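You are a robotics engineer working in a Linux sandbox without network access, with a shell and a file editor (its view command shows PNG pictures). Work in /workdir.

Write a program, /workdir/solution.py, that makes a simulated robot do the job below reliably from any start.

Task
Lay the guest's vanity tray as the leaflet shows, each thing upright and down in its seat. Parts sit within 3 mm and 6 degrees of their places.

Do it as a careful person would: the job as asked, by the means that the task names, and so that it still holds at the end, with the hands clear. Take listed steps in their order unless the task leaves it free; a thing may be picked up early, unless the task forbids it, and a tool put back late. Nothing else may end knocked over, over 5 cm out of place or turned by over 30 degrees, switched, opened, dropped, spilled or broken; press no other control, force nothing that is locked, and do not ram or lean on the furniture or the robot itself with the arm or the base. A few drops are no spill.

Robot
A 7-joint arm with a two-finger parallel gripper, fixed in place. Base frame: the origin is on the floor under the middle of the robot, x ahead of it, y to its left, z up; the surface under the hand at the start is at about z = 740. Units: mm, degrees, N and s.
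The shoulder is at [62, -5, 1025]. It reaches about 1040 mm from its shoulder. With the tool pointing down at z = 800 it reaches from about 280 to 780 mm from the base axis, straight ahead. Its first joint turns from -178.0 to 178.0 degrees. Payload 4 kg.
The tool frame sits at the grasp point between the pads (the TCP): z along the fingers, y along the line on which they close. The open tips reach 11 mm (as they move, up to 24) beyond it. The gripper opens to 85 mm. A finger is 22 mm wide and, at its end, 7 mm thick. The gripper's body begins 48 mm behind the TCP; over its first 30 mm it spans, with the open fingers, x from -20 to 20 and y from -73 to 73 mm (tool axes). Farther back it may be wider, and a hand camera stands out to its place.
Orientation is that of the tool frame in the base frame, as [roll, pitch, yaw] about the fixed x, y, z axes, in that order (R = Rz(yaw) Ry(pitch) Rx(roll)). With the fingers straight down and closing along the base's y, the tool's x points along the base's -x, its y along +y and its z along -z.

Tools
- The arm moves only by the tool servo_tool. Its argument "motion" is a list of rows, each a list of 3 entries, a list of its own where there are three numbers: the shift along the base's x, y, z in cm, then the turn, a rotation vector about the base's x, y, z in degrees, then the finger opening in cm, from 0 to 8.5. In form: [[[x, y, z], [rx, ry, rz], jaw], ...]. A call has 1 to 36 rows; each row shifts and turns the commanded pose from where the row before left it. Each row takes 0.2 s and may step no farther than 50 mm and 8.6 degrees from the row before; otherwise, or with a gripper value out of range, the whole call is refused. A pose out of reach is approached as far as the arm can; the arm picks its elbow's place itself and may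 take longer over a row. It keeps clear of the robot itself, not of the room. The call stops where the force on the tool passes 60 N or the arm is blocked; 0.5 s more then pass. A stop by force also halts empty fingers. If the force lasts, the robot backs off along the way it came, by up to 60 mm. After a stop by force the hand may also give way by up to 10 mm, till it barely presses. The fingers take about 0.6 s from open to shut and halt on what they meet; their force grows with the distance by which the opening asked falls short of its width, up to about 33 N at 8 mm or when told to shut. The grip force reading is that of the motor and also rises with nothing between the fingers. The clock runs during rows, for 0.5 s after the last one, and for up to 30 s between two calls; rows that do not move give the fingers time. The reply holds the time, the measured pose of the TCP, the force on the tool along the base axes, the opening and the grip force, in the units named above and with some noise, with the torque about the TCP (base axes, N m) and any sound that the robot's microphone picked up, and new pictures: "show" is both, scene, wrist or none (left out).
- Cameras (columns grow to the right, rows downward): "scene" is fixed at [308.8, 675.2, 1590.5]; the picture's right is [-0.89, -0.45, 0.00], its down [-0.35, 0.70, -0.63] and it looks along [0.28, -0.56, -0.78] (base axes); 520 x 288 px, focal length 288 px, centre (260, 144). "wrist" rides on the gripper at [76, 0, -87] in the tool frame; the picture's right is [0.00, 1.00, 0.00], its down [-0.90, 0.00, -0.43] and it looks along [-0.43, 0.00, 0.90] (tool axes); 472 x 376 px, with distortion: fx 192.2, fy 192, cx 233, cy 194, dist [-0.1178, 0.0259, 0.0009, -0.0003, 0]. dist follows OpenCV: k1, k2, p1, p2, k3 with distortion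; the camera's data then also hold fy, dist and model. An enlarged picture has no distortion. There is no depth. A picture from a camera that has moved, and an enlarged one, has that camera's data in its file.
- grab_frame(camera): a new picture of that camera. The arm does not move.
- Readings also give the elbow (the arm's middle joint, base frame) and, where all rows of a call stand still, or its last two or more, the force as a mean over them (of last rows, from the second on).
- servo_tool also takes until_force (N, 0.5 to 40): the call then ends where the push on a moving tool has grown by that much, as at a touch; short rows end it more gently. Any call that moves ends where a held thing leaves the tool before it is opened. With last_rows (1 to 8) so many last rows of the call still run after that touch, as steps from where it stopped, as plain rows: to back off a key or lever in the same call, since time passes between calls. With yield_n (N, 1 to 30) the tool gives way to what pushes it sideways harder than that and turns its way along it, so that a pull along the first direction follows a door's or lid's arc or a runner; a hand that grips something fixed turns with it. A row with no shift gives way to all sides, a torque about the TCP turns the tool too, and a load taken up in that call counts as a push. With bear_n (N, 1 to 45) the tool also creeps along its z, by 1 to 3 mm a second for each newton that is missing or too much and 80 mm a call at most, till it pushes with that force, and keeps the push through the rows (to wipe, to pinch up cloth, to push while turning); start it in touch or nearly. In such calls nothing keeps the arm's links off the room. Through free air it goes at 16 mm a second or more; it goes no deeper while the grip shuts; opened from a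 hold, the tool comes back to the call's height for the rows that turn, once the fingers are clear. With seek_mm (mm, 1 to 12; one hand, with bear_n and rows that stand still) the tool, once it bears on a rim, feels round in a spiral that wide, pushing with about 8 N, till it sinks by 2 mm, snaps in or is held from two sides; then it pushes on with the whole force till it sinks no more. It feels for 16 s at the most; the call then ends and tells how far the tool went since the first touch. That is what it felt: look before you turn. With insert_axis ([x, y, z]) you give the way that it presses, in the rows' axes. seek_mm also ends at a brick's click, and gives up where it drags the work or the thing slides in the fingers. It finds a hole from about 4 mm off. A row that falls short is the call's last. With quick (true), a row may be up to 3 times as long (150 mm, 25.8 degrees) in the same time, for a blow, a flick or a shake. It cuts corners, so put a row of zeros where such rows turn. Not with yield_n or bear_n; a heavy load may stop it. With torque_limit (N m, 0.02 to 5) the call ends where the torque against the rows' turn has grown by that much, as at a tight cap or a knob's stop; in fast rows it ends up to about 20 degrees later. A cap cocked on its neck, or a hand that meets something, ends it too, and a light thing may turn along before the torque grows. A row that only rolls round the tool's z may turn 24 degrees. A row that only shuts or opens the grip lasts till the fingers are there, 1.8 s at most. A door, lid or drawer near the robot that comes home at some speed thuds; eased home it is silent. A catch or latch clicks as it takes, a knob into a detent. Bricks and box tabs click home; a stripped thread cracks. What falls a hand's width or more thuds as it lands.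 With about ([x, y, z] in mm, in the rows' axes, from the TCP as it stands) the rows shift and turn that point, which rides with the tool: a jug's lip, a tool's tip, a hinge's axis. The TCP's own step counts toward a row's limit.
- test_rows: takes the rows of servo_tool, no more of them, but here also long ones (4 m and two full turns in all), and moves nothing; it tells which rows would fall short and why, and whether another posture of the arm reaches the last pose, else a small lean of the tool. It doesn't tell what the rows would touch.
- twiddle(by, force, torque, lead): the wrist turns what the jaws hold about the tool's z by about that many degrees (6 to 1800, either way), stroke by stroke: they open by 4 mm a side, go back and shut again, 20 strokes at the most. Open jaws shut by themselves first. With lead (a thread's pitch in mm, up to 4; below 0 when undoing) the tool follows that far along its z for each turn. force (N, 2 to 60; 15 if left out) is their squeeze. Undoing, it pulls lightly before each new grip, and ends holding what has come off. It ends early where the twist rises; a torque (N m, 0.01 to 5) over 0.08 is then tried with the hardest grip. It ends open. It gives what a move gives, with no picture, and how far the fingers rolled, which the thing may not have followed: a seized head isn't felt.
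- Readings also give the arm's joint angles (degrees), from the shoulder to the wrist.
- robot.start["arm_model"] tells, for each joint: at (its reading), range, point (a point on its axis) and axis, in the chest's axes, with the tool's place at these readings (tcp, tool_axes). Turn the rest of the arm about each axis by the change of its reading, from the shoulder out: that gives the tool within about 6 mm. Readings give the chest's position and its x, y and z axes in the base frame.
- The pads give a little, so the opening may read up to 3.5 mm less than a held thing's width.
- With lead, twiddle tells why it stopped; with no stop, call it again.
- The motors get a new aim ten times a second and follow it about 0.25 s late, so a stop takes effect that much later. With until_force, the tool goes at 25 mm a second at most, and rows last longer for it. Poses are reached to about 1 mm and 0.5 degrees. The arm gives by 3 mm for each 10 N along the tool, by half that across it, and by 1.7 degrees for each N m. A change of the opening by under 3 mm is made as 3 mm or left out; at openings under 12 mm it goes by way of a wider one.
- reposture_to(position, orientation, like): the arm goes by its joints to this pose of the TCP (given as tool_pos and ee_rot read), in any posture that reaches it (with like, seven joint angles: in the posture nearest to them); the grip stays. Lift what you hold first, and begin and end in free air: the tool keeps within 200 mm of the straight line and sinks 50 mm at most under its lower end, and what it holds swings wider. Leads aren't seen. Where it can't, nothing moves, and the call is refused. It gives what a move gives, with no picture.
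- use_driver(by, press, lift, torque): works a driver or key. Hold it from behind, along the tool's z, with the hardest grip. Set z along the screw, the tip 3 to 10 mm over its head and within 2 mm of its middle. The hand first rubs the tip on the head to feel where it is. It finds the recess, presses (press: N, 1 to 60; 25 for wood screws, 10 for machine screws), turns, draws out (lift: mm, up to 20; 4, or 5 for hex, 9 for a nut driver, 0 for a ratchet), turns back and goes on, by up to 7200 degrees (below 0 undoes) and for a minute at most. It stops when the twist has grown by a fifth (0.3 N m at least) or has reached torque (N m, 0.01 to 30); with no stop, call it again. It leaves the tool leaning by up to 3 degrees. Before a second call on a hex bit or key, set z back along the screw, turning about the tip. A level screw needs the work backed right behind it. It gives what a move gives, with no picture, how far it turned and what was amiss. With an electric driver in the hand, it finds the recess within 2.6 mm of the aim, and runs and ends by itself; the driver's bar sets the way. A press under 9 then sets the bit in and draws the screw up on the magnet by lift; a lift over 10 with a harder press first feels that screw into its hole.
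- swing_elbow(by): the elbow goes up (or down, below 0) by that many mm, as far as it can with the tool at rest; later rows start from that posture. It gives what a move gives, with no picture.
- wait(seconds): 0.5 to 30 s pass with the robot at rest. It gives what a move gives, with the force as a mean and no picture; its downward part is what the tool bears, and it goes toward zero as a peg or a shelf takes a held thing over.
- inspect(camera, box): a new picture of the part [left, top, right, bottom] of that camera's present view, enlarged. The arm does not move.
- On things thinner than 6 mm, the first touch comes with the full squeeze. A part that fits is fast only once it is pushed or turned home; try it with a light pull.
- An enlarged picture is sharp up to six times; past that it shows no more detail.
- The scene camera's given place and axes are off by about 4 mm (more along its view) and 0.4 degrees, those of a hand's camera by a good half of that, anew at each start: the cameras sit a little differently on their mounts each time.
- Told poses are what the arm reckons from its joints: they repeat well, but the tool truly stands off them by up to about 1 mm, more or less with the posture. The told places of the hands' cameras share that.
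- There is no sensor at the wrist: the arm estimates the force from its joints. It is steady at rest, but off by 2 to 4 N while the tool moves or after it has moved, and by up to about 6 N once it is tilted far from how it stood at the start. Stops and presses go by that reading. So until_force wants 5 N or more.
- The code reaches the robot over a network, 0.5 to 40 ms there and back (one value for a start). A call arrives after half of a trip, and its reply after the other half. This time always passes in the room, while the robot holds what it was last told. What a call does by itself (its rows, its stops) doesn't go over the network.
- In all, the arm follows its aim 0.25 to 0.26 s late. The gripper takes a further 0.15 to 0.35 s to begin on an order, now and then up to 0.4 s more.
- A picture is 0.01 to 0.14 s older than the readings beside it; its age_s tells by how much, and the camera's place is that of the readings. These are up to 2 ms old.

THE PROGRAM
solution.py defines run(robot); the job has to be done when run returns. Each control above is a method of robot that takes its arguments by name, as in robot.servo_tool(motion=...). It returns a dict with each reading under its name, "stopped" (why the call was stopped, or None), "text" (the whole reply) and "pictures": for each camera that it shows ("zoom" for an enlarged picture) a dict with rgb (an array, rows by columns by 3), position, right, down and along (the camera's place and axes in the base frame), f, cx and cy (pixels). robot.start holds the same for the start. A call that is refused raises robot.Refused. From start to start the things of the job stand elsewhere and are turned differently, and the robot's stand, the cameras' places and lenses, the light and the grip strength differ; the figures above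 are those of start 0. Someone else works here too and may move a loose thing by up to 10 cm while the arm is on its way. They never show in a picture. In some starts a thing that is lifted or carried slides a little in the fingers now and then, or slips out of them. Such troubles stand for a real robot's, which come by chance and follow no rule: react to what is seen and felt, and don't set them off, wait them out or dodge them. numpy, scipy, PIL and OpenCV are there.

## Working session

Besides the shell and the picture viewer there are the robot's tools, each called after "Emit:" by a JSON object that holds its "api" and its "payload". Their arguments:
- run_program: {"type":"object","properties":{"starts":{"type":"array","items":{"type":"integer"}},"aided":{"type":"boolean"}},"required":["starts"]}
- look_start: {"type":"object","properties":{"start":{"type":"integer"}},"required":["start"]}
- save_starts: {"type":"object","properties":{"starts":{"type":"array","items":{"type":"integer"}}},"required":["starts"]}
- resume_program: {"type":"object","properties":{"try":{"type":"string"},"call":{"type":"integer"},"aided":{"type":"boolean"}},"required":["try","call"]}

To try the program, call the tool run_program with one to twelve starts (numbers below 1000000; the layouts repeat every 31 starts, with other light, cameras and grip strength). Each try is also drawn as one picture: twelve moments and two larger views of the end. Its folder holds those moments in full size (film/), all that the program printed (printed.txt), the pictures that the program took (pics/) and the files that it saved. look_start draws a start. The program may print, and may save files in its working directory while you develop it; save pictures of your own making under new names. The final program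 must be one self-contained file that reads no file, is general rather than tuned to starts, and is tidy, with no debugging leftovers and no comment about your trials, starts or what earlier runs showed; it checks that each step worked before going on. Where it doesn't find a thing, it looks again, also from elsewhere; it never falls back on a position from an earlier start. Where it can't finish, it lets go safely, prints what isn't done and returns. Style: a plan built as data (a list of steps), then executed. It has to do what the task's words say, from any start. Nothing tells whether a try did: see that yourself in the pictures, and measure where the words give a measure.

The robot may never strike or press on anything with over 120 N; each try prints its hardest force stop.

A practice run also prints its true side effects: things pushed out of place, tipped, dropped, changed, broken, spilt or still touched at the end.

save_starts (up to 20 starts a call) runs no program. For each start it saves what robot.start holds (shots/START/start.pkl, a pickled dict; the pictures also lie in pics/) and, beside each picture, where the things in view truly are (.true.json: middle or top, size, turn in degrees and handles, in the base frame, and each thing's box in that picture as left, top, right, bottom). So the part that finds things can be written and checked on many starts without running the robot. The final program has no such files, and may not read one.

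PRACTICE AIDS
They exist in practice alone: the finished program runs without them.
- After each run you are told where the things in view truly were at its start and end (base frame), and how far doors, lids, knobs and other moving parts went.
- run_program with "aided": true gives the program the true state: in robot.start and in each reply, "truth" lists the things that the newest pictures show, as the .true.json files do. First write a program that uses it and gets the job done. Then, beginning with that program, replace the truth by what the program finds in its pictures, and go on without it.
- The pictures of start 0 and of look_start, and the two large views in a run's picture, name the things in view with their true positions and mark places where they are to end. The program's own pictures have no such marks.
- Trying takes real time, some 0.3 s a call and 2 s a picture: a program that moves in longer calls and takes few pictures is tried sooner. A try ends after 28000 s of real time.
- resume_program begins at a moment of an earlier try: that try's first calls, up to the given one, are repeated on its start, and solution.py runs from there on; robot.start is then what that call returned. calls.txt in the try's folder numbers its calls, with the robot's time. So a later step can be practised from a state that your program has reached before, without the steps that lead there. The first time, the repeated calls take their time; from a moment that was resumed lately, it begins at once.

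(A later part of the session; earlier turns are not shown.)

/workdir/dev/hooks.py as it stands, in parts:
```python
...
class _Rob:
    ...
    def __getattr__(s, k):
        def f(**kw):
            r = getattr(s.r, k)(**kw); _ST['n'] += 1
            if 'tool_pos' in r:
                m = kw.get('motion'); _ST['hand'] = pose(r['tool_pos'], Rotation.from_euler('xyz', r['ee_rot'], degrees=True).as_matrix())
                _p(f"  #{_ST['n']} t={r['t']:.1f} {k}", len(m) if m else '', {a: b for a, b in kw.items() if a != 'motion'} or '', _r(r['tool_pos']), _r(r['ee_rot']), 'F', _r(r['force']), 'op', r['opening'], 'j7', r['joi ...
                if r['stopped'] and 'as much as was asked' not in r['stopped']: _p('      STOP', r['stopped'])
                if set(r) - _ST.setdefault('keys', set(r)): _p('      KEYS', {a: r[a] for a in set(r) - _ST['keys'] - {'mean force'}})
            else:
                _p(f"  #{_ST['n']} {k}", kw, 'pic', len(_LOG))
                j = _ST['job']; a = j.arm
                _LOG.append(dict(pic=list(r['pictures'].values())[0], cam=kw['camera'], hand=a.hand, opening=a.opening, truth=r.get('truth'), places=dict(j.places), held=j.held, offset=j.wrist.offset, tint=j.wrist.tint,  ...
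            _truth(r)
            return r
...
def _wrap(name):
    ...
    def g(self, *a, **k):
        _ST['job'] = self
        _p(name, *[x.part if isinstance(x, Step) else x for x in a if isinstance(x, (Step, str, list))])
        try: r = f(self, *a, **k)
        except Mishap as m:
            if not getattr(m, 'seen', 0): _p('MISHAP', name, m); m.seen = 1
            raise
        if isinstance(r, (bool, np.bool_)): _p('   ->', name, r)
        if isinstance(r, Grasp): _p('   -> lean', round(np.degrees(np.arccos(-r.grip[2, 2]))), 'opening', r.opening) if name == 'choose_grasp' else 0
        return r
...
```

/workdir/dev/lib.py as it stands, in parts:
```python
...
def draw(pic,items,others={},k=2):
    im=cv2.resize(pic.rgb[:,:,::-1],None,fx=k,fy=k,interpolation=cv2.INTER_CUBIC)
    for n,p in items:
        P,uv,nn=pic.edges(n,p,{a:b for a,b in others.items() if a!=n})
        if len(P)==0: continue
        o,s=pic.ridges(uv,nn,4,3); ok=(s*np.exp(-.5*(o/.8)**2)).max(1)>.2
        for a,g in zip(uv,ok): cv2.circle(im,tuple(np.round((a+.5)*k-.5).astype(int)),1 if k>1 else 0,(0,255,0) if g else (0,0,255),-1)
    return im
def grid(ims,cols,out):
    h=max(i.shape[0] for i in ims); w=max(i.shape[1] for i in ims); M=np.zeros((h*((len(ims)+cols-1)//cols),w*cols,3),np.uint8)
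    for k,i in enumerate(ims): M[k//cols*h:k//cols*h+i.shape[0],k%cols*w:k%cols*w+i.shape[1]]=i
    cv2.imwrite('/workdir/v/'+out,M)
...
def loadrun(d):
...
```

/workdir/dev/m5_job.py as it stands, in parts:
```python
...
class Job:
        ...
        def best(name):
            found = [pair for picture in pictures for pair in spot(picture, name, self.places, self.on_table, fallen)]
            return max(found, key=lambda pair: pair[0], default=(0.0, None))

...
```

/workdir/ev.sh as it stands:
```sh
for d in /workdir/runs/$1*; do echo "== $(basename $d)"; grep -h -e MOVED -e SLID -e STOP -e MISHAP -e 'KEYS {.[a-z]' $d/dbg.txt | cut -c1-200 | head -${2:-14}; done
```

Emit:
{"api": "run_program", "payload": {"starts": [0,2,3,4,5,6,7,8], "aided": true}}

```text
start 0: the program ran to its end; ended at 242 s after 166 calls; force stops 0; side effects: none; picture: runs/009_start0/film.png
truly, at the start (base frame, mm): vanity tray middle [605.0, 93.0, 751.0], turned -94.0 degrees; divider strip middle [573.0, 299.0, 762.0], turned 172.0 degrees; soap rest middle [526.0, 396.0, 756.0], turned -98.0 degrees; guest soap middle [645.0, 380.0, 760.0], turned -98.0 degrees; lotion miniature middle [583.0, -188.0, 785.0], turned -93.0 degrees; cotton jar middle [664.0, -286.0, 780.0], turned -93.0 degrees; jar stopper middle [574.0, -282.0, 759.0], turned -93.0 degrees; pumice stone middle [507.0, -222.0, 758.0], turned -93.0 degrees; rinsing cup middle [668.0, -192.0, 786.0], turned -93.0 degrees; jar parts tray middle [591.0, -236.0, 746.0], turned -93.0 degrees
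truly, at the end (base frame, mm): vanity tray middle [607.0, 93.0, 751.0], turned -94.0 degrees; divider strip middle [600.0, 93.0, 764.0], turned -94.0 degrees; soap rest middle [662.0, 140.0, 758.0], turned -94.0 degrees; guest soap middle [665.0, 140.0, 776.0], turned -97.0 degrees; lotion miniature middle [658.0, 86.0, 787.0], turned -157.0 degrees; cotton jar middle [655.0, 31.0, 782.0], turned -7.0 degrees; pumice stone middle [549.0, 55.0, 760.0], turned 86.0 degrees; rinsing cup middle [556.0, 147.0, 788.0], turned -67.0 degrees; soap parts tray middle [581.0, 353.0, 748.0], turned -98.0 degrees; vanity tray leaflet middle [938.0, 120.0, 873.0], turned -104.0 degrees; jar parts tray middle [591.0, -236.0, 746.0], turned -93.0 degrees
MISHAP the soap rest is gone from its place
MISHAP the pumice stone is not down in its seat

start 2: the program ran to its end; ended at 270 s after 181 calls; force stops 0; side effects: none; picture: runs/009_start2/film.png
truly, at the start (base frame, mm): vanity tray middle [544.0, 154.0, 751.0], turned -98.0 degrees; divider strip middle [525.0, 378.0, 762.0], turned 171.0 degrees; soap rest middle [480.0, 476.0, 756.0], turned -99.0 degrees; guest soap middle [598.0, 457.0, 760.0], turned -99.0 degrees; lotion miniature middle [552.0, -126.0, 785.0], turned -90.0 degrees; cotton jar middle [637.0, -219.0, 780.0], turned -90.0 degrees; jar stopper middle [547.0, -220.0, 759.0], turned -90.0 degrees; pumice stone middle [477.0, -163.0, 758.0], turned -90.0 degrees; rinsing cup middle [637.0, -125.0, 786.0], turned -90.0 degrees; soap parts tray middle [533.0, 432.0, 748.0], turned -99.0 degrees
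truly, at the end (base frame, mm): vanity tray middle [543.0, 154.0, 751.0], turned -98.0 degrees; divider strip middle [536.0, 155.0, 764.0], turned -98.0 degrees; soap rest middle [601.0, 196.0, 758.0], turned -98.0 degrees; guest soap middle [601.0, 196.0, 766.0], turned -98.0 degrees; lotion miniature middle [593.0, 143.0, 787.0], turned -52.0 degrees; cotton jar middle [585.0, 88.0, 782.0], turned -8.0 degrees; jar stopper middle [585.0, 88.0, 827.0], turned -53.0 degrees; pumice stone middle [482.0, 120.0, 760.0], turned 81.0 degrees; rinsing cup middle [495.0, 212.0, 788.0], turned -53.0 degrees; soap parts tray middle [533.0, 432.0, 748.0], turned -99.0 degrees; jar parts tray middle [562.0, -173.0, 746.0], turned -90.0 degrees

start 3: the program ran to its end; ended at 256 s after 169 calls; force stops 0; side effects: none; picture: runs/009_start3/film.png
truly, at the start (base frame, mm): vanity tray middle [639.0, 122.0, 751.0], turned -85.0 degrees; divider strip middle [615.0, 351.0, 762.0], turned 178.0 degrees; soap rest middle [558.0, 443.0, 756.0], turned -92.0 degrees; guest soap middle [678.0, 438.0, 760.0], turned -92.0 degrees; lotion miniature middle [675.0, -144.0, 785.0], turned -84.0 degrees; cotton jar middle [769.0, -230.0, 780.0], turned -84.0 degrees; jar stopper middle [679.0, -238.0, 759.0], turned -84.0 degrees; pumice stone middle [604.0, -189.0, 758.0], turned -84.0 degrees; rinsing cup middle [760.0, -136.0, 786.0], turned -84.0 degrees; jar parts tray middle [690.0, -190.0, 746.0], turned -84.0 degrees
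truly, at the end (base frame, mm): vanity tray middle [637.0, 121.0, 751.0], turned -85.0 degrees; divider strip middle [631.0, 120.0, 764.0], turned -85.0 degrees; soap rest middle [684.0, 177.0, 758.0], turned -85.0 degrees; guest soap middle [684.0, 176.0, 766.0], turned -85.0 degrees; lotion miniature middle [688.0, 123.0, 787.0], turned -64.0 degrees; cotton jar middle [694.0, 67.0, 782.0], turned -4.0 degrees; jar stopper middle [694.0, 67.0, 825.0], turned -64.0 degrees; pumice stone middle [585.0, 75.0, 760.0], turned 95.0 degrees; rinsing cup middle [577.0, 165.0, 788.0], turned -49.0 degrees; soap parts tray middle [617.0, 404.0, 748.0], turned -92.0 degrees; jar parts tray middle [690.0, -190.0, 746.0], turned -84.0 degrees; vanity tray leaflet middle [995.0, 105.0, 873.0], turned -98.0 degrees
MISHAP the guest soap is not down in its seat

start 4: the program ran to its end; ended at 241 s after 166 calls; force stops 0; side effects: none; picture: runs/009_start4/film.png
truly, at the start (base frame, mm): vanity tray middle [608.0, 17.0, 751.0], turned -91.0 degrees; divider strip middle [602.0, 231.0, 762.0], turned -159.0 degrees; soap rest middle [514.0, 293.0, 756.0], turned -69.0 degrees; guest soap middle [626.0, 336.0, 760.0], turned -69.0 degrees; lotion miniature middle [608.0, -210.0, 785.0], turned -92.0 degrees; cotton jar middle [689.0, -308.0, 780.0], turned -92.0 degrees; jar stopper middle [599.0, -304.0, 759.0], turned -92.0 degrees; pumice stone middle [532.0, -244.0, 758.0], turned -92.0 degrees; rinsing cup middle [693.0, -214.0, 786.0], turned -92.0 degrees; jar parts tray middle [616.0, -258.0, 746.0], turned -92.0 degrees
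truly, at the end (base frame, mm): vanity tray middle [609.0, 16.0, 751.0], turned -91.0 degrees; divider strip middle [602.0, 17.0, 764.0], turned -91.0 degrees; soap rest middle [661.0, 66.0, 758.0], turned -91.0 degrees; guest soap middle [661.0, 66.0, 766.0], turned -91.0 degrees; lotion miniature middle [660.0, 12.0, 787.0], turned -79.0 degrees; cotton jar middle [659.0, -43.0, 782.0], turned -3.0 degrees; jar stopper middle [659.0, -44.0, 825.0], turned -64.0 degrees; pumice stone middle [552.0, -24.0, 760.0], turned -91.0 degrees; rinsing cup middle [555.0, 68.0, 788.0], turned -63.0 degrees; soap parts tray middle [582.0, 282.0, 748.0], turned -69.0 degrees; vanity tray leaflet middle [907.0, -16.0, 873.0], turned -90.0 degrees; jar parts tray middle [616.0, -258.0, 746.0], turned -92.0 degrees

start 5: the program ran to its end; ended at 245 s after 163 calls; force stops 0; side effects: none; picture: runs/009_start5/film.png
truly, at the start (base frame, mm): vanity tray middle [605.0, 103.0, 751.0], turned -74.0 degrees; divider strip middle [573.0, 298.0, 762.0], turned 178.0 degrees; soap rest middle [517.0, 390.0, 756.0], turned -92.0 degrees; guest soap middle [637.0, 386.0, 760.0], turned -92.0 degrees; lotion miniature middle [569.0, -168.0, 785.0], turned -79.0 degrees; cotton jar middle [671.0, -244.0, 780.0], turned -79.0 degrees; jar stopper middle [583.0, -262.0, 759.0], turned -79.0 degrees; pumice stone middle [503.0, -219.0, 758.0], turned -79.0 degrees; rinsing cup middle [653.0, -152.0, 786.0], turned -79.0 degrees; jar parts tray middle [588.0, -213.0, 746.0], turned -79.0 degrees
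truly, at the end (base frame, mm): vanity tray middle [606.0, 103.0, 751.0], turned -75.0 degrees; divider strip middle [599.0, 101.0, 764.0], turned 105.0 degrees; soap rest middle [643.0, 165.0, 758.0], turned -75.0 degrees; guest soap middle [643.0, 165.0, 766.0], turned -74.0 degrees; lotion miniature middle [657.0, 113.0, 787.0], turned -49.0 degrees; cotton jar middle [671.0, 59.0, 782.0], turned -78.0 degrees; jar stopper middle [671.0, 59.0, 825.0], turned -48.0 degrees; pumice stone middle [563.0, 48.0, 760.0], turned -75.0 degrees; rinsing cup middle [540.0, 136.0, 788.0], turned -49.0 degrees; soap parts tray middle [575.0, 353.0, 748.0], turned -92.0 degrees; jar parts tray middle [588.0, -213.0, 746.0], turned -79.0 degrees; vanity tray leaflet middle [949.0, 134.0, 873.0], turned -97.0 degrees

start 6: the program ran to its end; ended at 247 s after 167 calls; force stops 0; side effects: none; picture: runs/009_start6/film.png
truly, at the start (base frame, mm): vanity tray middle [591.0, 73.0, 751.0], turned -73.0 degrees; divider strip middle [561.0, 288.0, 762.0], turned -173.0 degrees; soap rest middle [490.0, 369.0, 756.0], turned -83.0 degrees; guest soap middle [609.0, 385.0, 760.0], turned -83.0 degrees; lotion miniature middle [592.0, -165.0, 785.0], turned -101.0 degrees; cotton jar middle [659.0, -273.0, 780.0], turned -101.0 degrees; jar stopper middle [570.0, -256.0, 759.0], turned -101.0 degrees; pumice stone middle [512.0, -188.0, 758.0], turned -101.0 degrees; rinsing cup middle [676.0, -181.0, 786.0], turned -101.0 degrees; jar parts tray middle [594.0, -213.0, 746.0], turned -101.0 degrees; vanity tray leaflet middle [931.0, -24.0, 873.0], turned -109.0 degrees
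truly, at the end (base frame, mm): vanity tray middle [592.0, 73.0, 751.0], turned -73.0 degrees; divider strip middle [585.0, 72.0, 764.0], turned 107.0 degrees; soap rest middle [627.0, 136.0, 758.0], turned -73.0 degrees; guest soap middle [627.0, 136.0, 766.0], turned -73.0 degrees; lotion miniature middle [642.0, 85.0, 787.0], turned -84.0 degrees; cotton jar middle [658.0, 31.0, 782.0], turned -84.0 degrees; jar stopper middle [658.0, 32.0, 829.0], turned -69.0 degrees; pumice stone middle [550.0, 18.0, 760.0], turned -73.0 degrees; rinsing cup middle [524.0, 106.0, 788.0], turned -69.0 degrees; soap parts tray middle [554.0, 342.0, 748.0], turned -83.0 degrees; jar parts tray middle [594.0, -213.0, 746.0], turned -101.0 degrees; vanity tray leaflet middle [931.0, -24.0, 873.0], turned -109.0 degrees

start 7: the program ran to its end; ended at 246 s after 161 calls; force stops 0; side effects: none; picture: runs/009_start7/film.png
truly, at the start (base frame, mm): vanity tray middle [585.0, 190.0, 751.0], turned -92.0 degrees; divider strip middle [588.0, 374.0, 762.0], turned -177.0 degrees; soap rest middle [524.0, 460.0, 756.0], turned -87.0 degrees; guest soap middle [643.0, 467.0, 760.0], turned -87.0 degrees; lotion miniature middle [593.0, -28.0, 785.0], turned -87.0 degrees; cotton jar middle [684.0, -117.0, 780.0], turned -87.0 degrees; jar stopper middle [594.0, -123.0, 759.0], turned -87.0 degrees; pumice stone middle [521.0, -70.0, 758.0], turned -87.0 degrees; rinsing cup middle [678.0, -23.0, 786.0], turned -87.0 degrees; jar parts tray middle [606.0, -75.0, 746.0], turned -87.0 degrees
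truly, at the end (base frame, mm): vanity tray middle [585.0, 190.0, 751.0], turned -92.0 degrees; divider strip middle [578.0, 190.0, 764.0], turned -92.0 degrees; soap rest middle [639.0, 238.0, 758.0], turned -92.0 degrees; guest soap middle [637.0, 236.0, 766.0], turned -92.0 degrees; lotion miniature middle [637.0, 185.0, 787.0], turned -74.0 degrees; cotton jar middle [635.0, 129.0, 782.0], turned -35.0 degrees; jar stopper middle [634.0, 130.0, 826.0], turned -57.0 degrees; pumice stone middle [527.0, 149.0, 760.0], turned 88.0 degrees; rinsing cup middle [532.0, 241.0, 788.0], turned -57.0 degrees; soap parts tray middle [585.0, 428.0, 748.0], turned -87.0 degrees; jar parts tray middle [606.0, -75.0, 746.0], turned -87.0 degrees; vanity tray leaflet middle [949.0, 95.0, 873.0], turned -74.0 degrees
MISHAP the cotton jar is gone from its place

start 8: the program ran to its end; ended at 257 s after 169 calls; force stops 0; side effects: none; picture: runs/009_start8/film.png
truly, at the start (base frame, mm): vanity tray middle [561.0, 165.0, 751.0], turned -97.0 degrees; divider strip middle [472.0, 384.0, 762.0], turned 161.0 degrees; soap rest middle [444.0, 489.0, 756.0], turned -109.0 degrees; guest soap middle [557.0, 450.0, 760.0], turned -109.0 degrees; lotion miniature middle [528.0, -84.0, 785.0], turned -70.0 degrees; cotton jar middle [639.0, -144.0, 780.0], turned -70.0 degrees; jar stopper middle [555.0, -174.0, 759.0], turned -70.0 degrees; pumice stone middle [470.0, -144.0, 758.0], turned -70.0 degrees; rinsing cup middle [608.0, -56.0, 786.0], turned -70.0 degrees; jar parts tray middle [553.0, -125.0, 746.0], turned -70.0 degrees; soap parts tray middle [489.0, 436.0, 748.0], turned -109.0 degrees; vanity tray leaflet middle [915.0, 268.0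, 873.0], turned -107.0 degrees
truly, at the end (base frame, mm): vanity tray middle [561.0, 166.0, 751.0], turned -97.0 degrees; divider strip middle [555.0, 167.0, 764.0], turned -96.0 degrees; soap rest middle [618.0, 209.0, 758.0], turned -96.0 degrees; guest soap middle [619.0, 209.0, 766.0], turned -97.0 degrees; lotion miniature middle [612.0, 157.0, 787.0], turned -47.0 degrees; cotton jar middle [606.0, 101.0, 782.0], turned -17.0 degrees; jar stopper middle [606.0, 102.0, 825.0], turned -47.0 degrees; pumice stone middle [500.0, 130.0, 760.0], turned 83.0 degrees; rinsing cup middle [512.0, 223.0, 788.0], turned -47.0 degrees; soap parts tray middle [489.0, 436.0, 748.0], turned -109.0 degrees; jar parts tray middle [553.0, -125.0, 746.0], turned -70.0 degrees; vanity tray leaflet middle [915.0, 268.0, 873.0], turned -107.0 degrees
MISHAP the divider strip does not go into its seat
```

```bash
bash /workdir/ev.sh 009
```

```text
== 009_start0
      KEYS {'stopped in row 7': "the force on the tool changed by as much as was asked; the commanded pose now lies on the row's line, as far along as the tool got"}
      MOVED vanity tray [607.0, 94.0, 751.0] yaw -94.0 tilt 0 [740.0, 762.0] was [605.0, 93.0, 751.0]
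      MOVED divider strip [600.0, 93.0, 764.0] yaw -94.0 tilt 0 [746.0, 782.0] was [598.0, 93.0, 764.0]
MISHAP put the soap rest is gone from its place
      MOVED guest soap [665.0, 141.0, 776.0] yaw -97.0 tilt 18 [750.0, 801.0] was [668.0, 140.0, 789.0]
      KEYS {'stopped in row 9': "the force on the tool changed by as much as was asked; the commanded pose now lies on the row's line, as far along as the tool got"}
MISHAP lay the pumice stone is not down in its seat
== 009_start2
      SLID soap rest [-0.5, 0.7, 3.8] tilt 1 was 0
      KEYS {'stopped in row 13': "the force on the tool changed by as much as was asked; the commanded pose now lies on the row's line, as far along as the tool got"}
      MOVED lotion miniature [592.0, 143.0, 787.0] yaw -52.0 tilt 0 [746.0, 828.0] was [594.0, 144.0, 788.0]
      KEYS {'stopped in row 7': "the force on the tool changed by as much as was asked; the commanded pose now lies on the row's line, as far along as the tool got"}
      KEYS {'stopped in row 8': "the force on the tool changed by as much as was asked; the commanded pose now lies on the row's line, as far along as the tool got"}
      KEYS {'stopped in row 8': "the force on the tool changed by as much as was asked; the commanded pose now lies on the row's line, as far along as the tool got"}
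      KEYS {'stopped in row 10': "the force on the tool changed by as much as was asked; the commanded pose now lies on the row's line, as far along as the tool got"}
== 009_start3
      MOVED divider strip [615.0, 349.0, 762.0] yaw 178.0 tilt 0 [744.0, 781.0] was [615.0, 351.0, 762.0]
      MOVED soap parts tray [617.0, 404.0, 748.0] yaw -92.0 tilt 0 [740.0, 756.0] was [617.0, 406.0, 748.0]
      KEYS {'stopped in row 13': "the force on the tool changed by as much as was asked; the commanded pose now lies on the row's line, as far along as the tool got"}
      MOVED guest soap [685.0, 176.0, 766.0] yaw -85.0 tilt 0 [750.0, 782.0] was [685.0, 177.0, 768.0]
MISHAP lay the guest soap is not down in its seat
      MOVED divider strip [630.0, 120.0, 764.0] yaw -85.0 tilt 0 [746.0, 782.0] was [632.0, 121.0, 764.0]
      MOVED lotion miniature [688.0, 123.0, 787.0] yaw -64.0 tilt 0 [746.0, 828.0] was [689.0, 123.0, 788.0]
      KEYS {'stopped in row 8': "the force on the tool changed by as much as was asked; the commanded pose now lies on the row's line, as far along as the tool got"}
== 009_start4
      KEYS {'stopped in row 9': "the force on the tool changed by as much as was asked; the commanded pose now lies on the row's line, as far along as the tool got"}
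== 009_start5
      KEYS {'stopped in row 8': "the force on the tool changed by as much as was asked; the commanded pose now lies on the row's line, as far along as the tool got"}
== 009_start6
      KEYS {'stopped in row 10': "the force on the tool changed by as much as was asked; the commanded pose now lies on the row's line, as far along as the tool got"}
      KEYS {'stopped in row 8': "the force on the tool changed by as much as was asked; the commanded pose now lies on the row's line, as far along as the tool got"}
      KEYS {'stopped in row 10': "the force on the tool changed by as much as was asked; the commanded pose now lies on the row's line, as far along as the tool got"}
== 009_start7
      MOVED divider strip [588.0, 372.0, 762.0] yaw -177.0 tilt 0 [744.0, 780.0] was [588.0, 374.0, 762.0]
      SLID divider strip [0.2, 1.8, 0.5] tilt 0 was 0
      KEYS {'stopped in row 13': "the force on the tool changed by as much as was asked; the commanded pose now lies on the row's line, as far along as the tool got"}
      MOVED guest soap [637.0, 237.0, 766.0] yaw -92.0 tilt 0 [750.0, 782.0] was [638.0, 236.0, 768.0]
MISHAP put the cotton jar is gone from its place
      MOVED jar stopper [634.0, 130.0, 826.0] yaw -57.0 tilt 2 [810.0, 842.0] was [635.0, 129.0, 852.0]
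      SLID pumice stone [0.6, 2.1, -0.0] tilt 0 was 0
      KEYS {'stopped in row 8': "the force on the tool changed by as much as was asked; the commanded pose now lies on the row's line, as far along as the tool got"}
      KEYS {'stopped in row 8': "the force on the tool changed by as much as was asked; the commanded pose now lies on the row's line, as far along as the tool got"}
== 009_start8
      SLID divider strip [0.6, -1.3, 4.4] tilt 0 was 0
      KEYS {'stopped in row 12': "the force on the tool changed by as much as was asked; the commanded pose now lies on the row's line, as far along as the tool got"}
      KEYS {'stopped in row 11': "the force on the tool changed by as much as was asked; the commanded pose now lies on the row's line, as far along as the tool got"}
MISHAP put the divider strip does not go into its seat
      MOVED jar stopper [606.0, 101.0, 825.0] yaw -47.0 tilt 0 [810.0, 840.0] was [606.0, 101.0, 826.0]
      KEYS {'stopped in row 8': "the force on the tool changed by as much as was asked; the commanded pose now lies on the row's line, as far along as the tool got"}
```

```bash
cd /workdir; for s in 6 2 0; do echo "=== $s"; sed -n '/^put jar stopper/,/^lay pumice/p' runs/009_start$s/dbg.txt | grep -v -e KEYS -e '5.0, 1.0, 7.0' | cut -c1-185; done; grep -h -e 'stopper \[' runs/009_start0/dbg.txt | tail -2 | cut -c1-150
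```

```text
=== 6
put jar stopper
  #113 t=173.2 servo_tool 9  [569.4, -256.0, 876.4] [-179.8, 0.0, -30.1] F [0.1, -0.2, -0.8] op 15.9 j7 12.8  
      TRUTH jar stopper [570.0, -256.0, 852.0] yaw -101.0 tilt 0 [837.0, 867.0] was [570.0, -256.0, 759.0]
  #114 t=176.5 servo_tool 13  [657.5, 31.5, 876.1] [-179.8, 0.1, 1.3] F [-1.0, -0.2, 1.8] op 15.9 j7 9.5  
      TRUTH jar stopper [658.0, 32.0, 852.0] yaw -69.0 tilt 0 [837.0, 867.0] was [570.0, -256.0, 852.0]
  #115 inspect {'camera': 'wrist', 'box': [125, 130, 339, 301]} pic 38
      fit jar stopper [1.5, 0.6, 1.5, 0.5, 1.5, 0.5] q=0.80 [658.3, 31.7, 836.4] yaw 31.4 tilt 1.0 moved [0.9, 0.3, 0.1] [0.5, 0.8, 0.0]
      fit cotton jar [2.0, 2.0, 0.2, 0.0, 0.0, 0.0] q=0.83 [657.5, 31.6, 746.8] yaw 16.3 tilt 0.1 moved [0.4, 0.2, 0.0] [0.0, 0.0, 0.0]
  #116 t=177.9 servo_tool 3  [655.9, 31.2, 862.1] [179.7, -0.9, 1.3] F [0.7, 0.3, 3.0] op 15.9 j7 9.7  
      TRUTH jar stopper [657.0, 31.0, 838.0] yaw -69.0 tilt 1 [822.0, 853.0] was [658.0, 32.0, 852.0]
  #117 inspect {'camera': 'wrist', 'box': [126, 131, 337, 300]} pic 39
      fit jar stopper [1.5, 0.6, 1.5, 0.5, 1.5, 0.5] q=0.75 [657.1, 31.0, 822.2] yaw 31.4 tilt 0.5 moved [-0.2, -0.1, -0.1] [0.2, 0.2, -0.0]
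      fit cotton jar [2.0, 2.0, 0.2, 0.0, 0.0, 0.0] q=0.86 [657.3, 31.3, 747.0] yaw 16.3 tilt 0.1 moved [-0.2, -0.3, 0.2] [0.0, 0.0, 0.0]
  #118 t=180.4 servo_tool 8 {'until_force': 8} [657.0, 31.3, 854.2] [-180.0, -1.4, 1.4] F [-1.2, 1.0, 2.7] op 15.9 j7 10.8 stopped in row 8: the force on the tool changed by as much as 
      TRUTH jar stopper [659.0, 31.0, 830.0] yaw -69.0 tilt 2 [814.0, 846.0] was [657.0, 31.0, 838.0]
  #119 t=181.6 servo_tool 3  [654.9, 30.6, 863.3] [179.9, -1.3, 1.3] F [1.8, -0.3, -0.2] op 15.9 j7 10.7  
      TRUTH jar stopper [656.0, 31.0, 839.0] yaw -69.0 tilt 2 [823.0, 855.0] was [659.0, 31.0, 830.0]
  #120 inspect {'camera': 'wrist', 'box': [125, 130, 338, 300]} pic 40
      fit jar stopper [1.5, 0.6, 1.5, 0.5, 1.5, 0.5] q=0.76 [656.9, 30.5, 823.7] yaw 31.4 tilt 0.6 moved [0.4, -0.0, 0.2] [-0.3, -0.5, -0.0]
      fit cotton jar [2.0, 2.0, 0.2, 0.0, 0.0, 0.0] q=0.81 [657.7, 31.4, 747.1] yaw 16.3 tilt 0.1 moved [0.4, 0.1, 0.1] [0.0, 0.0, 0.0]
  #121 t=182.5 servo_tool 1  [655.9, 30.9, 862.2] [-179.8, -0.6, 1.3] F [0.7, 0.3, 0.6] op 15.9 j7 10.6  
  #122 inspect {'camera': 'wrist', 'box': [125, 131, 338, 300]} pic 41
      fit jar stopper [1.5, 0.6, 1.5, 0.5, 1.5, 0.5] q=0.81 [656.9, 31.1, 822.7] yaw 31.4 tilt 0.2 moved [-0.5, 0.1, 0.2] [0.1, 0.0, 0.0]
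      fit cotton jar [2.0, 2.0, 0.2, 0.0, 0.0, 0.0] q=0.74 [657.4, 31.5, 747.3] yaw 16.3 tilt 0.1 moved [-0.3, 0.1, 0.2] [0.0, 0.0, 0.0]
  #123 t=184.9 servo_tool 8 {'until_force': 12} [656.4, 31.4, 853.2] [-179.7, -0.9, 1.4] F [0.6, 0.8, 9.4] op 15.9 j7 10.9  
      TRUTH jar stopper [658.0, 31.0, 829.0] yaw -69.0 tilt 1 [813.0, 844.0] was [657.0, 31.0, 838.0]
let_go jar stopper
  #124 t=186.4 servo_tool 1  [656.2, 31.4, 853.2] [-179.8, -0.9, 1.4] F [1.4, 0.5, 2.9] op 24.9 j7 10.8  
  #125 t=187.7 servo_tool 4  [655.5, 31.4, 876.9] [-180.0, -0.5, 1.4] F [-1.2, 0.8, -0.1] op 24.9 j7 10.0  
  #126 t=188.8 servo_tool 3  [655.9, 31.4, 880.9] [-179.8, -0.8, 1.4] F [1.1, -0.5, 0.0] op 24.9 j7 10.1  
  #127 t=190.5 servo_tool 3  [656.1, 31.0, 904.9] [-179.8, -0.9, 1.4] F [1.2, 0.0, 0.2] op 84.7 j7 9.6  
  #128 inspect {'camera': 'wrist', 'box': [134, 109, 328, 264]} pic 42
  #129 t=193.4 servo_tool 12  [656.3, 31.2, 905.5] [-179.8, -1.1, 71.4] F [-0.6, -0.6, 2.4] op 84.7 j7 72.3  
  #130 inspect {'camera': 'wrist', 'box': [137, 110, 330, 264]} pic 43
seated [<<run_path>.Picture object at 0x7f9525403c50>, <<run_path>.Picture object at 0x7f950fa33930>] jar stopper
      fit cotton jar [1.5, 1.5, 0.2, 0.0, 0.0, 0.0] q=1.00 [658.4, 31.8, 747.3] yaw 16.3 tilt 0.1 moved [1.0, 0.3, 0.0] [0.0, 0.0, 0.0]
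      fit jar stopper [2.0, 2.0, 3.0, 2.0, 2.0, 0.0] q=0.65 [657.9, 32.1, 813.6] yaw 16.3 tilt 1.5 moved [-0.5, 0.3, 2.4] [1.3, 0.9, 0.0]
   -> seated True
lay pumice stone
=== 2
put jar stopper
  #127 t=188.8 servo_tool 9  [546.5, -219.9, 876.1] [180.0, -0.1, -30.1] F [-1.2, -1.6, -0.8] op 15.9 j7 8.0  
      TRUTH jar stopper [547.0, -220.0, 851.0] yaw -90.0 tilt 0 [836.0, 866.0] was [547.0, -220.0, 759.0]
  #128 t=192.2 servo_tool 14  [584.3, 87.1, 874.3] [-179.8, 0.0, 6.8] F [0.2, -1.5, -1.2] op 15.9 j7 5.9  
      TRUTH jar stopper [585.0, 87.0, 850.0] yaw -53.0 tilt 0 [835.0, 865.0] was [547.0, -220.0, 851.0]
  #129 inspect {'camera': 'wrist', 'box': [126, 130, 341, 301]} pic 43
      fit jar stopper [1.5, 0.6, 1.5, 0.5, 1.5, 0.5] q=0.80 [584.4, 86.5, 834.8] yaw 36.9 tilt 1.0 moved [-0.0, -0.6, 0.3] [0.5, 0.9, -0.0]
      fit cotton jar [2.0, 2.0, 0.2, 0.0, 0.0, 0.0] q=0.75 [584.3, 87.2, 746.1] yaw 81.7 tilt 0.1 moved [-0.3, 0.4, 0.1] [0.0, 0.0, 0.0]
  #130 t=193.6 servo_tool 3  [584.0, 87.7, 860.8] [-179.7, -0.8, 6.8] F [0.4, -0.9, 0.0] op 15.9 j7 6.2  
      TRUTH jar stopper [585.0, 88.0, 836.0] yaw -53.0 tilt 1 [821.0, 852.0] was [585.0, 87.0, 850.0]
  #131 inspect {'camera': 'wrist', 'box': [129, 133, 340, 302]} pic 44
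      fit jar stopper [1.5, 0.6, 1.5, 0.5, 1.5, 0.5] q=0.83 [584.6, 87.0, 821.2] yaw 36.9 tilt 0.7 moved [-0.0, -0.2, -0.1] [0.3, 0.4, -0.0]
      fit cotton jar [2.0, 2.0, 0.2, 0.0, 0.0, 0.0] q=0.80 [584.4, 87.1, 746.3] yaw 81.7 tilt 0.1 moved [0.1, -0.1, 0.2] [0.0, 0.0, 0.0]
  #132 t=196.1 servo_tool 8 {'until_force': 8} [584.6, 87.9, 853.9] [179.9, -1.4, 6.8] F [-0.4, -1.2, -0.3] op 15.9 j7 6.0 stopped in row 8: the force on the tool changed by as much as 
      TRUTH jar stopper [586.0, 88.0, 829.0] yaw -53.0 tilt 2 [813.0, 845.0] was [585.0, 88.0, 836.0]
  #133 t=197.2 servo_tool 3  [582.9, 87.4, 861.7] [179.9, -1.4, 6.8] F [-0.5, -1.5, -0.8] op 15.9 j7 5.9  
      TRUTH jar stopper [584.0, 87.0, 837.0] yaw -53.0 tilt 2 [821.0, 853.0] was [586.0, 88.0, 829.0]
  #134 inspect {'camera': 'wrist', 'box': [129, 132, 341, 301]} pic 45
      fit jar stopper [1.5, 0.6, 1.5, 0.5, 1.5, 0.5] q=0.82 [583.2, 86.6, 822.8] yaw 36.9 tilt 2.0 moved [-0.8, 0.2, 0.7] [1.1, 1.6, 0.0]
      fit cotton jar [2.0, 2.0, 0.2, 0.0, 0.0, 0.0] q=0.87 [584.5, 87.2, 746.4] yaw 81.7 tilt 0.1 moved [0.2, 0.1, 0.1] [0.0, 0.0, 0.0]
  #135 t=198.2 servo_tool 1  [582.4, 87.4, 861.7] [-179.7, -3.2, 6.8] F [0.2, -0.2, -1.4] op 15.9 j7 6.4  
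  #136 inspect {'camera': 'wrist', 'box': [128, 133, 341, 302]} pic 46
      fit jar stopper [1.5, 0.6, 1.5, 0.5, 1.5, 0.5] q=0.79 [584.0, 87.0, 823.0] yaw 36.9 tilt 1.2 moved [0.2, -0.0, 0.2] [0.5, 0.8, -0.0]
      fit cotton jar [2.0, 2.0, 0.2, 0.0, 0.0, 0.0] q=0.85 [584.8, 87.2, 746.6] yaw 81.7 tilt 0.1 moved [0.3, -0.0, 0.2] [0.0, 0.0, 0.0]
  #137 t=200.6 servo_tool 8 {'until_force': 12} [582.6, 87.5, 851.6] [-180.0, -4.6, 6.9] F [-1.8, -1.5, 8.0] op 15.9 j7 6.4  
      TRUTH jar stopper [585.0, 88.0, 827.0] yaw -53.0 tilt 5 [809.0, 845.0] was [584.0, 88.0, 837.0]
let_go jar stopper
  #138 t=202.1 servo_tool 1  [582.3, 87.5, 851.6] [-180.0, -4.5, 6.9] F [0.0, -1.1, -1.1] op 24.8 j7 6.4  
  #139 t=203.5 servo_tool 4  [581.8, 87.1, 875.4] [-180.0, -4.5, 6.9] F [-0.7, -1.3, -0.9] op 24.8 j7 5.9  
  #140 t=204.8 servo_tool 3  [582.8, 87.5, 880.1] [-180.0, -4.6, 6.9] F [-0.7, -1.1, -0.8] op 24.8 j7 5.7  
  #141 t=206.4 servo_tool 3  [582.7, 87.7, 904.3] [-180.0, -4.6, 6.8] F [-1.7, -1.0, -1.0] op 85.3 j7 5.1  
  #142 inspect {'camera': 'wrist', 'box': [138, 115, 330, 269]} pic 47
  #143 t=209.4 servo_tool 12  [583.1, 87.6, 904.1] [179.7, -4.3, 76.9] F [-0.3, -1.6, -1.3] op 85.3 j7 68.3  
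  #144 inspect {'camera': 'wrist', 'box': [139, 117, 331, 271]} pic 48
seated [<<run_path>.Picture object at 0x7ff2f04c98b0>, <<run_path>.Picture object at 0x7ff2f5603c50>] jar stopper
      fit cotton jar [1.5, 1.5, 0.2, 0.0, 0.0, 0.0] q=0.95 [585.1, 87.6, 746.6] yaw 81.7 tilt 0.1 moved [0.3, 0.4, 0.0] [0.0, 0.0, 0.0]
      fit jar stopper [2.0, 2.0, 3.0, 2.0, 2.0, 0.0] q=0.75 [585.5, 87.5, 812.1] yaw 81.7 tilt 3.2 moved [0.3, 0.0, 1.5] [-3.2, -0.9, 0.0]
   -> seated True
lay pumice stone
=== 0
put jar stopper
  #115 t=170.1 servo_tool 9  [572.9, -281.6, 876.8] [-180.0, 0.2, -29.6] F [1.0, -2.2, -1.9] op 15.6 j7 3.2  
      TRUTH jar stopper [573.0, -282.0, 852.0] yaw -93.0 tilt 0 [837.0, 867.0] was [574.0, -282.0, 759.0]
  #116 t=173.4 servo_tool 14  [654.6, 32.0, 877.1] [-179.7, 0.1, 11.1] F [1.8, -3.2, -2.6] op 15.6 j7 7.2  
      TRUTH jar stopper [655.0, 32.0, 852.0] yaw -52.0 tilt 0 [836.0, 867.0] was [573.0, -282.0, 852.0]
  #117 inspect {'camera': 'wrist', 'box': [125, 130, 339, 300]} pic 39
      fit jar stopper [1.5, 0.6, 1.5, 0.5, 1.5, 0.5] q=0.77 [655.1, 32.3, 836.4] yaw 40.7 tilt 0.6 moved [0.5, -0.1, -0.5] [0.4, 0.6, -0.0]
      fit cotton jar [2.0, 2.0, 0.2, 0.0, 0.0, 0.0] q=0.82 [654.4, 31.3, 746.4] yaw 85.5 tilt 0.2 moved [0.1, -0.1, 0.1] [0.0, 0.0, 0.0]
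  #118 t=174.8 servo_tool 3  [654.1, 30.9, 862.9] [-180.0, -0.6, 11.0] F [1.5, -2.5, -2.1] op 15.6 j7 7.1  
      TRUTH jar stopper [655.0, 31.0, 838.0] yaw -52.0 tilt 1 [822.0, 853.0] was [655.0, 32.0, 852.0]
  #119 inspect {'camera': 'wrist', 'box': [128, 132, 336, 298]} pic 40
      fit jar stopper [1.5, 0.6, 1.5, 0.5, 1.5, 0.5] q=0.75 [654.6, 31.0, 822.0] yaw 40.6 tilt 0.5 moved [-0.5, -0.1, -0.3] [0.3, 0.6, -0.0]
      fit cotton jar [2.0, 2.0, 0.2, 0.0, 0.0, 0.0] q=0.79 [654.1, 31.4, 746.6] yaw 85.5 tilt 0.2 moved [-0.4, 0.1, 0.2] [0.0, 0.0, 0.0]
  #120 t=177.2 servo_tool 8 {'until_force': 8} [653.8, 31.2, 852.8] [-179.9, -1.5, 11.0] F [-0.9, -3.2, 2.8] op 15.6 j7 7.1  
      TRUTH jar stopper [655.0, 31.0, 828.0] yaw -52.0 tilt 2 [812.0, 844.0] was [655.0, 31.0, 838.0]
let_go jar stopper
  #121 t=178.5 servo_tool 1  [653.8, 31.2, 852.7] [-179.9, -1.3, 11.0] F [1.3, -3.6, -3.3] op 24.8 j7 7.1  
  #122 t=179.8 servo_tool 4  [652.9, 30.8, 877.6] [-179.9, -1.3, 11.0] F [2.3, -4.1, -3.2] op 24.8 j7 7.1  
  #123 t=180.9 servo_tool 3  [654.0, 31.6, 881.1] [-179.9, -1.3, 11.0] F [2.0, -1.6, -2.0] op 24.8 j7 7.1  
  #124 t=182.6 servo_tool 3  [653.5, 31.2, 905.0] [-179.8, -1.7, 11.0] F [0.7, -3.3, -2.2] op 85.2 j7 7.3  
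  #125 inspect {'camera': 'wrist', 'box': [137, 111, 328, 263]} pic 41
  #126 t=185.5 servo_tool 12  [653.7, 31.4, 904.8] [-179.8, -1.5, -58.7] F [0.7, -3.7, -1.7] op 85.2 j7 -55.4  
  #127 inspect {'camera': 'wrist', 'box': [135, 111, 327, 264]} pic 42
seated [<<run_path>.Picture object at 0x7f82bbbc98b0>, <<run_path>.Picture object at 0x7f82ab367930>] jar stopper
      fit cotton jar [1.5, 1.5, 0.2, 0.0, 0.0, 0.0] q=1.00 [655.0, 31.9, 746.6] yaw 85.5 tilt 0.2 moved [0.9, 0.5, 0.0] [0.0, 0.0, 0.0]
      fit jar stopper [2.0, 2.0, 3.0, 2.0, 2.0, 0.0] q=0.67 [654.9, 31.7, 813.1] yaw 85.5 tilt 1.3 moved [0.0, -0.1, 2.5] [-1.0, -0.6, 0.0]
   -> seated True
lay pumice stone
      TRUTH jar stopper [655.0, 31.0, 828.0] yaw -52.0 tilt 2 [812.0, 844.0] was [655.0, 31.0, 838.0]
      fit jar stopper [2.0, 2.0, 3.0, 2.0, 2.0, 0.0] q=0.67 [654.9, 31.7, 813.1] yaw 85.5 tilt 1.3 moved [0.0, -0.1, 2.5] [-1.0, -0.6, 0.0]
```

View /workdir/runs/009_start0/film.png

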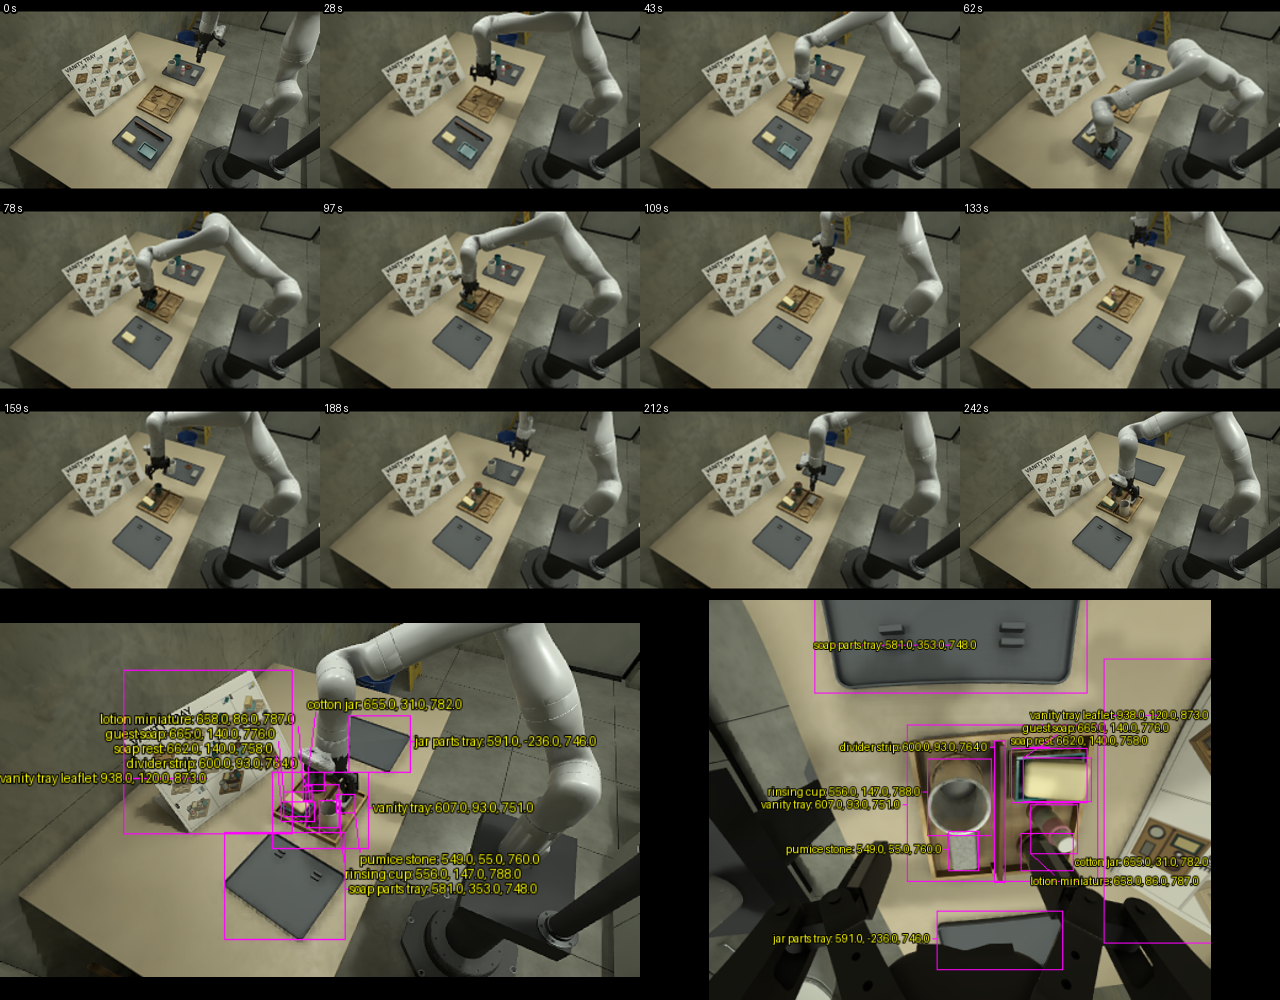

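```bash
cd /workdir; sed -i "s/if isinstance(x, (Step, str, list))\]/if isinstance(x, (Step, str)) or isinstance(x, list) and x and isinstance(x[0], str)]/; s/ - {'mean force'}})/ - {'mean force'} if 'stopped' not in a})/" dev/hooks.py
for s in 0 3 7; do echo "== $s"; grep -B7 MISHAP runs/009_start$s/dbg.txt | grep -e inspect -e fit | cut -c1-170; done; for s in 3 4 5 8; do sed -n '/^put jar stopper/,/^let_go/p' runs/009_start$s/dbg.txt | grep -A2 until_force | grep -v -e KEYS -e let_go| cut -c1-150; done
```

```text
== 0
      fit soap rest [2.0, 2.0, 0.2, 0.0, 0.0, 2.0] q=0.69 [667.5, 139.8, 746.2] yaw 85.5 tilt 0.4 moved [3.7, -0.2, 0.0] [-0.0, -0.0, -0.2]
  #67 inspect {'camera': 'wrist', 'box': [101, 120, 363, 329]} pic 24
      fit guest soap [1.5, 0.6, 1.5, 0.5, 1.5, 0.5] q=0.96 [667.4, 140.0, 774.4] yaw 85.2 tilt 0.9 moved [-0.3, 0.3, 0.3] [-0.0, -0.2, -0.2]
      fit guest soap [5.0, 1.0, 7.0, 1.0, 10.0, 1.0] q=0.97 [667.5, 140.2, 774.4] yaw 85.0 tilt 1.0 moved [-0.2, 0.4, 0.3] [-0.2, -0.4, -0.3]
      fit soap rest [2.0, 2.0, 0.2, 0.0, 0.0, 2.0] q=0.30 [661.1, 140.1, 746.2] yaw 85.8 tilt 0.4 moved [-6.4, 0.3, 0.1] [0.0, 0.0, 0.4]
  #143 inspect {'camera': 'wrist', 'box': [146, 97, 320, 236]} pic 47
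  #145 inspect {'camera': 'wrist', 'box': [146, 102, 316, 237]} pic 48
      fit vanity tray [1.5, 1.5, 0.2, 0.0, 0.0, 0.5] q=0.83 [607.6, 93.4, 740.2] yaw -94.2 tilt 0.0 moved [-0.0, -0.2, -0.1] [0.0, 0.0, 0.1]
      fit pumice stone [2.0, 2.0, 3.0, 2.0, 2.0, 2.0] q=0.59 [547.2, 57.7, 751.0] yaw -93.9 tilt 2.3 moved [-1.5, 2.0, 4.8] [-1.9, 1.3, 0.3]
== 3
  #67 inspect {'camera': 'wrist', 'box': [146, 134, 322, 274]} pic 22
  #69 inspect {'camera': 'wrist', 'box': [154, 141, 324, 276]} pic 23
      fit soap rest [1.5, 1.5, 0.2, 0.0, 0.0, 1.5] q=0.98 [685.1, 176.1, 747.0] yaw 95.2 tilt 0.2 moved [0.2, 0.8, 0.1] [-0.0, -0.0, -0.8]
      fit guest soap [2.0, 2.0, 3.0, 2.0, 2.0, 2.0] q=1.00 [687.6, 173.8, 761.3] yaw 95.6 tilt 2.8 moved [2.5, -2.3, 10.3] [-2.5, 1.6, 0.4]
== 7
  #118 inspect {'camera': 'wrist', 'box': [126, 130, 341, 301]} pic 41
      fit jar stopper [1.5, 0.6, 1.5, 0.5, 1.5, 0.5] q=0.79 [634.4, 127.8, 836.6] yaw 27.6 tilt 1.0 moved [1.0, -0.1, -0.0] [-0.2, -0.8, -0.0]
      fit jar stopper [5.0, 1.0, 7.0, 1.0, 10.0, 1.0] q=0.79 [635.5, 128.0, 835.0] yaw 27.7 tilt 5.9 moved [2.1, 0.1, -1.6] [-1.8, -5.5, -0.0]
      fit cotton jar [2.0, 2.0, 0.2, 0.0, 0.0, 0.0] q=0.69 [633.7, 128.6, 746.3] yaw 42.5 tilt 0.1 moved [0.1, 0.7, 0.0] [0.0, 0.0, 0.0]
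  #122 t=188.4 servo_tool 8 {'until_force': 8} [693.5, 66.5, 851.0] [-179.8, -1.3, 5.4] F [0.2, 0.6, 2.0] op 16.0 j7 -3.8  
      TRUTH jar stopper [694.0, 67.0, 825.0] yaw -64.0 tilt 1 [810.0, 841.0] was [693.0, 67.0, 839.0]
  #122 t=181.9 servo_tool 8 {'until_force': 8} [655.0, -43.8, 849.9] [-179.7, -5.5, -1.3] F [-0.6, 0.7, 6.3] op 15.7 j7 4.0  
      TRUTH jar stopper [659.0, -44.0, 825.0] yaw -64.0 tilt 0 [810.0, 840.0] was [658.0, -44.0, 835.0]
  #120 t=185.4 servo_tool 8 {'until_force': 8} [669.9, 58.8, 850.8] [179.8, -1.3, 0.5] F [1.1, 1.4, 2.1] op 16.0 j7 -9.6  
      TRUTH jar stopper [671.0, 59.0, 825.0] yaw -48.0 tilt 1 [810.0, 841.0] was [671.0, 59.0, 839.0]
  #125 t=191.7 servo_tool 8 {'until_force': 8} [607.3, 101.2, 850.4] [-180.0, -1.9, 8.8] F [-1.6, -0.9, 3.0] op 16.1 j7 -14.8  
      TRUTH jar stopper [606.0, 101.0, 826.0] yaw -47.0 tilt 2 [810.0, 842.0] was [606.0, 102.0, 838.0]
```

```bash
cd /workdir/dev; cat > show.py <<'E'
from lib import *
import sys
# show.py k cols run:idx,idx ...   (r: raw)
k=float(sys.argv[1]); ims=[]
for a in sys.argv[3:]:
  run_,idx=a.split(':'); L=loadrun(run_)
  for i in idx.split(','):
    raw=i.endswith('r'); v=L[int(i.rstrip('r'))]; best={}
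    for f in v['fits']:
        if f[0] not in best or f[2]>best[f[0]][2]+.04: best[f[0]]=f
    oth=dict(v['places']); oth.update({n:f[1] for n,f in best.items()})
    im=draw(v['P'],[] if raw else [(n,f[1]) for n,f in best.items()],oth,k=k)
    cv2.putText(im,run_[4:]+':'+i,(5,22),0,.7,(255,255,255),2); ims.append(im)
grid(ims,int(sys.argv[2]),'a.png')
E
python3 show.py 1.4 3 009_start0:23,24,47,48r 009_start3:22,23r
```

```text
(no output)
```

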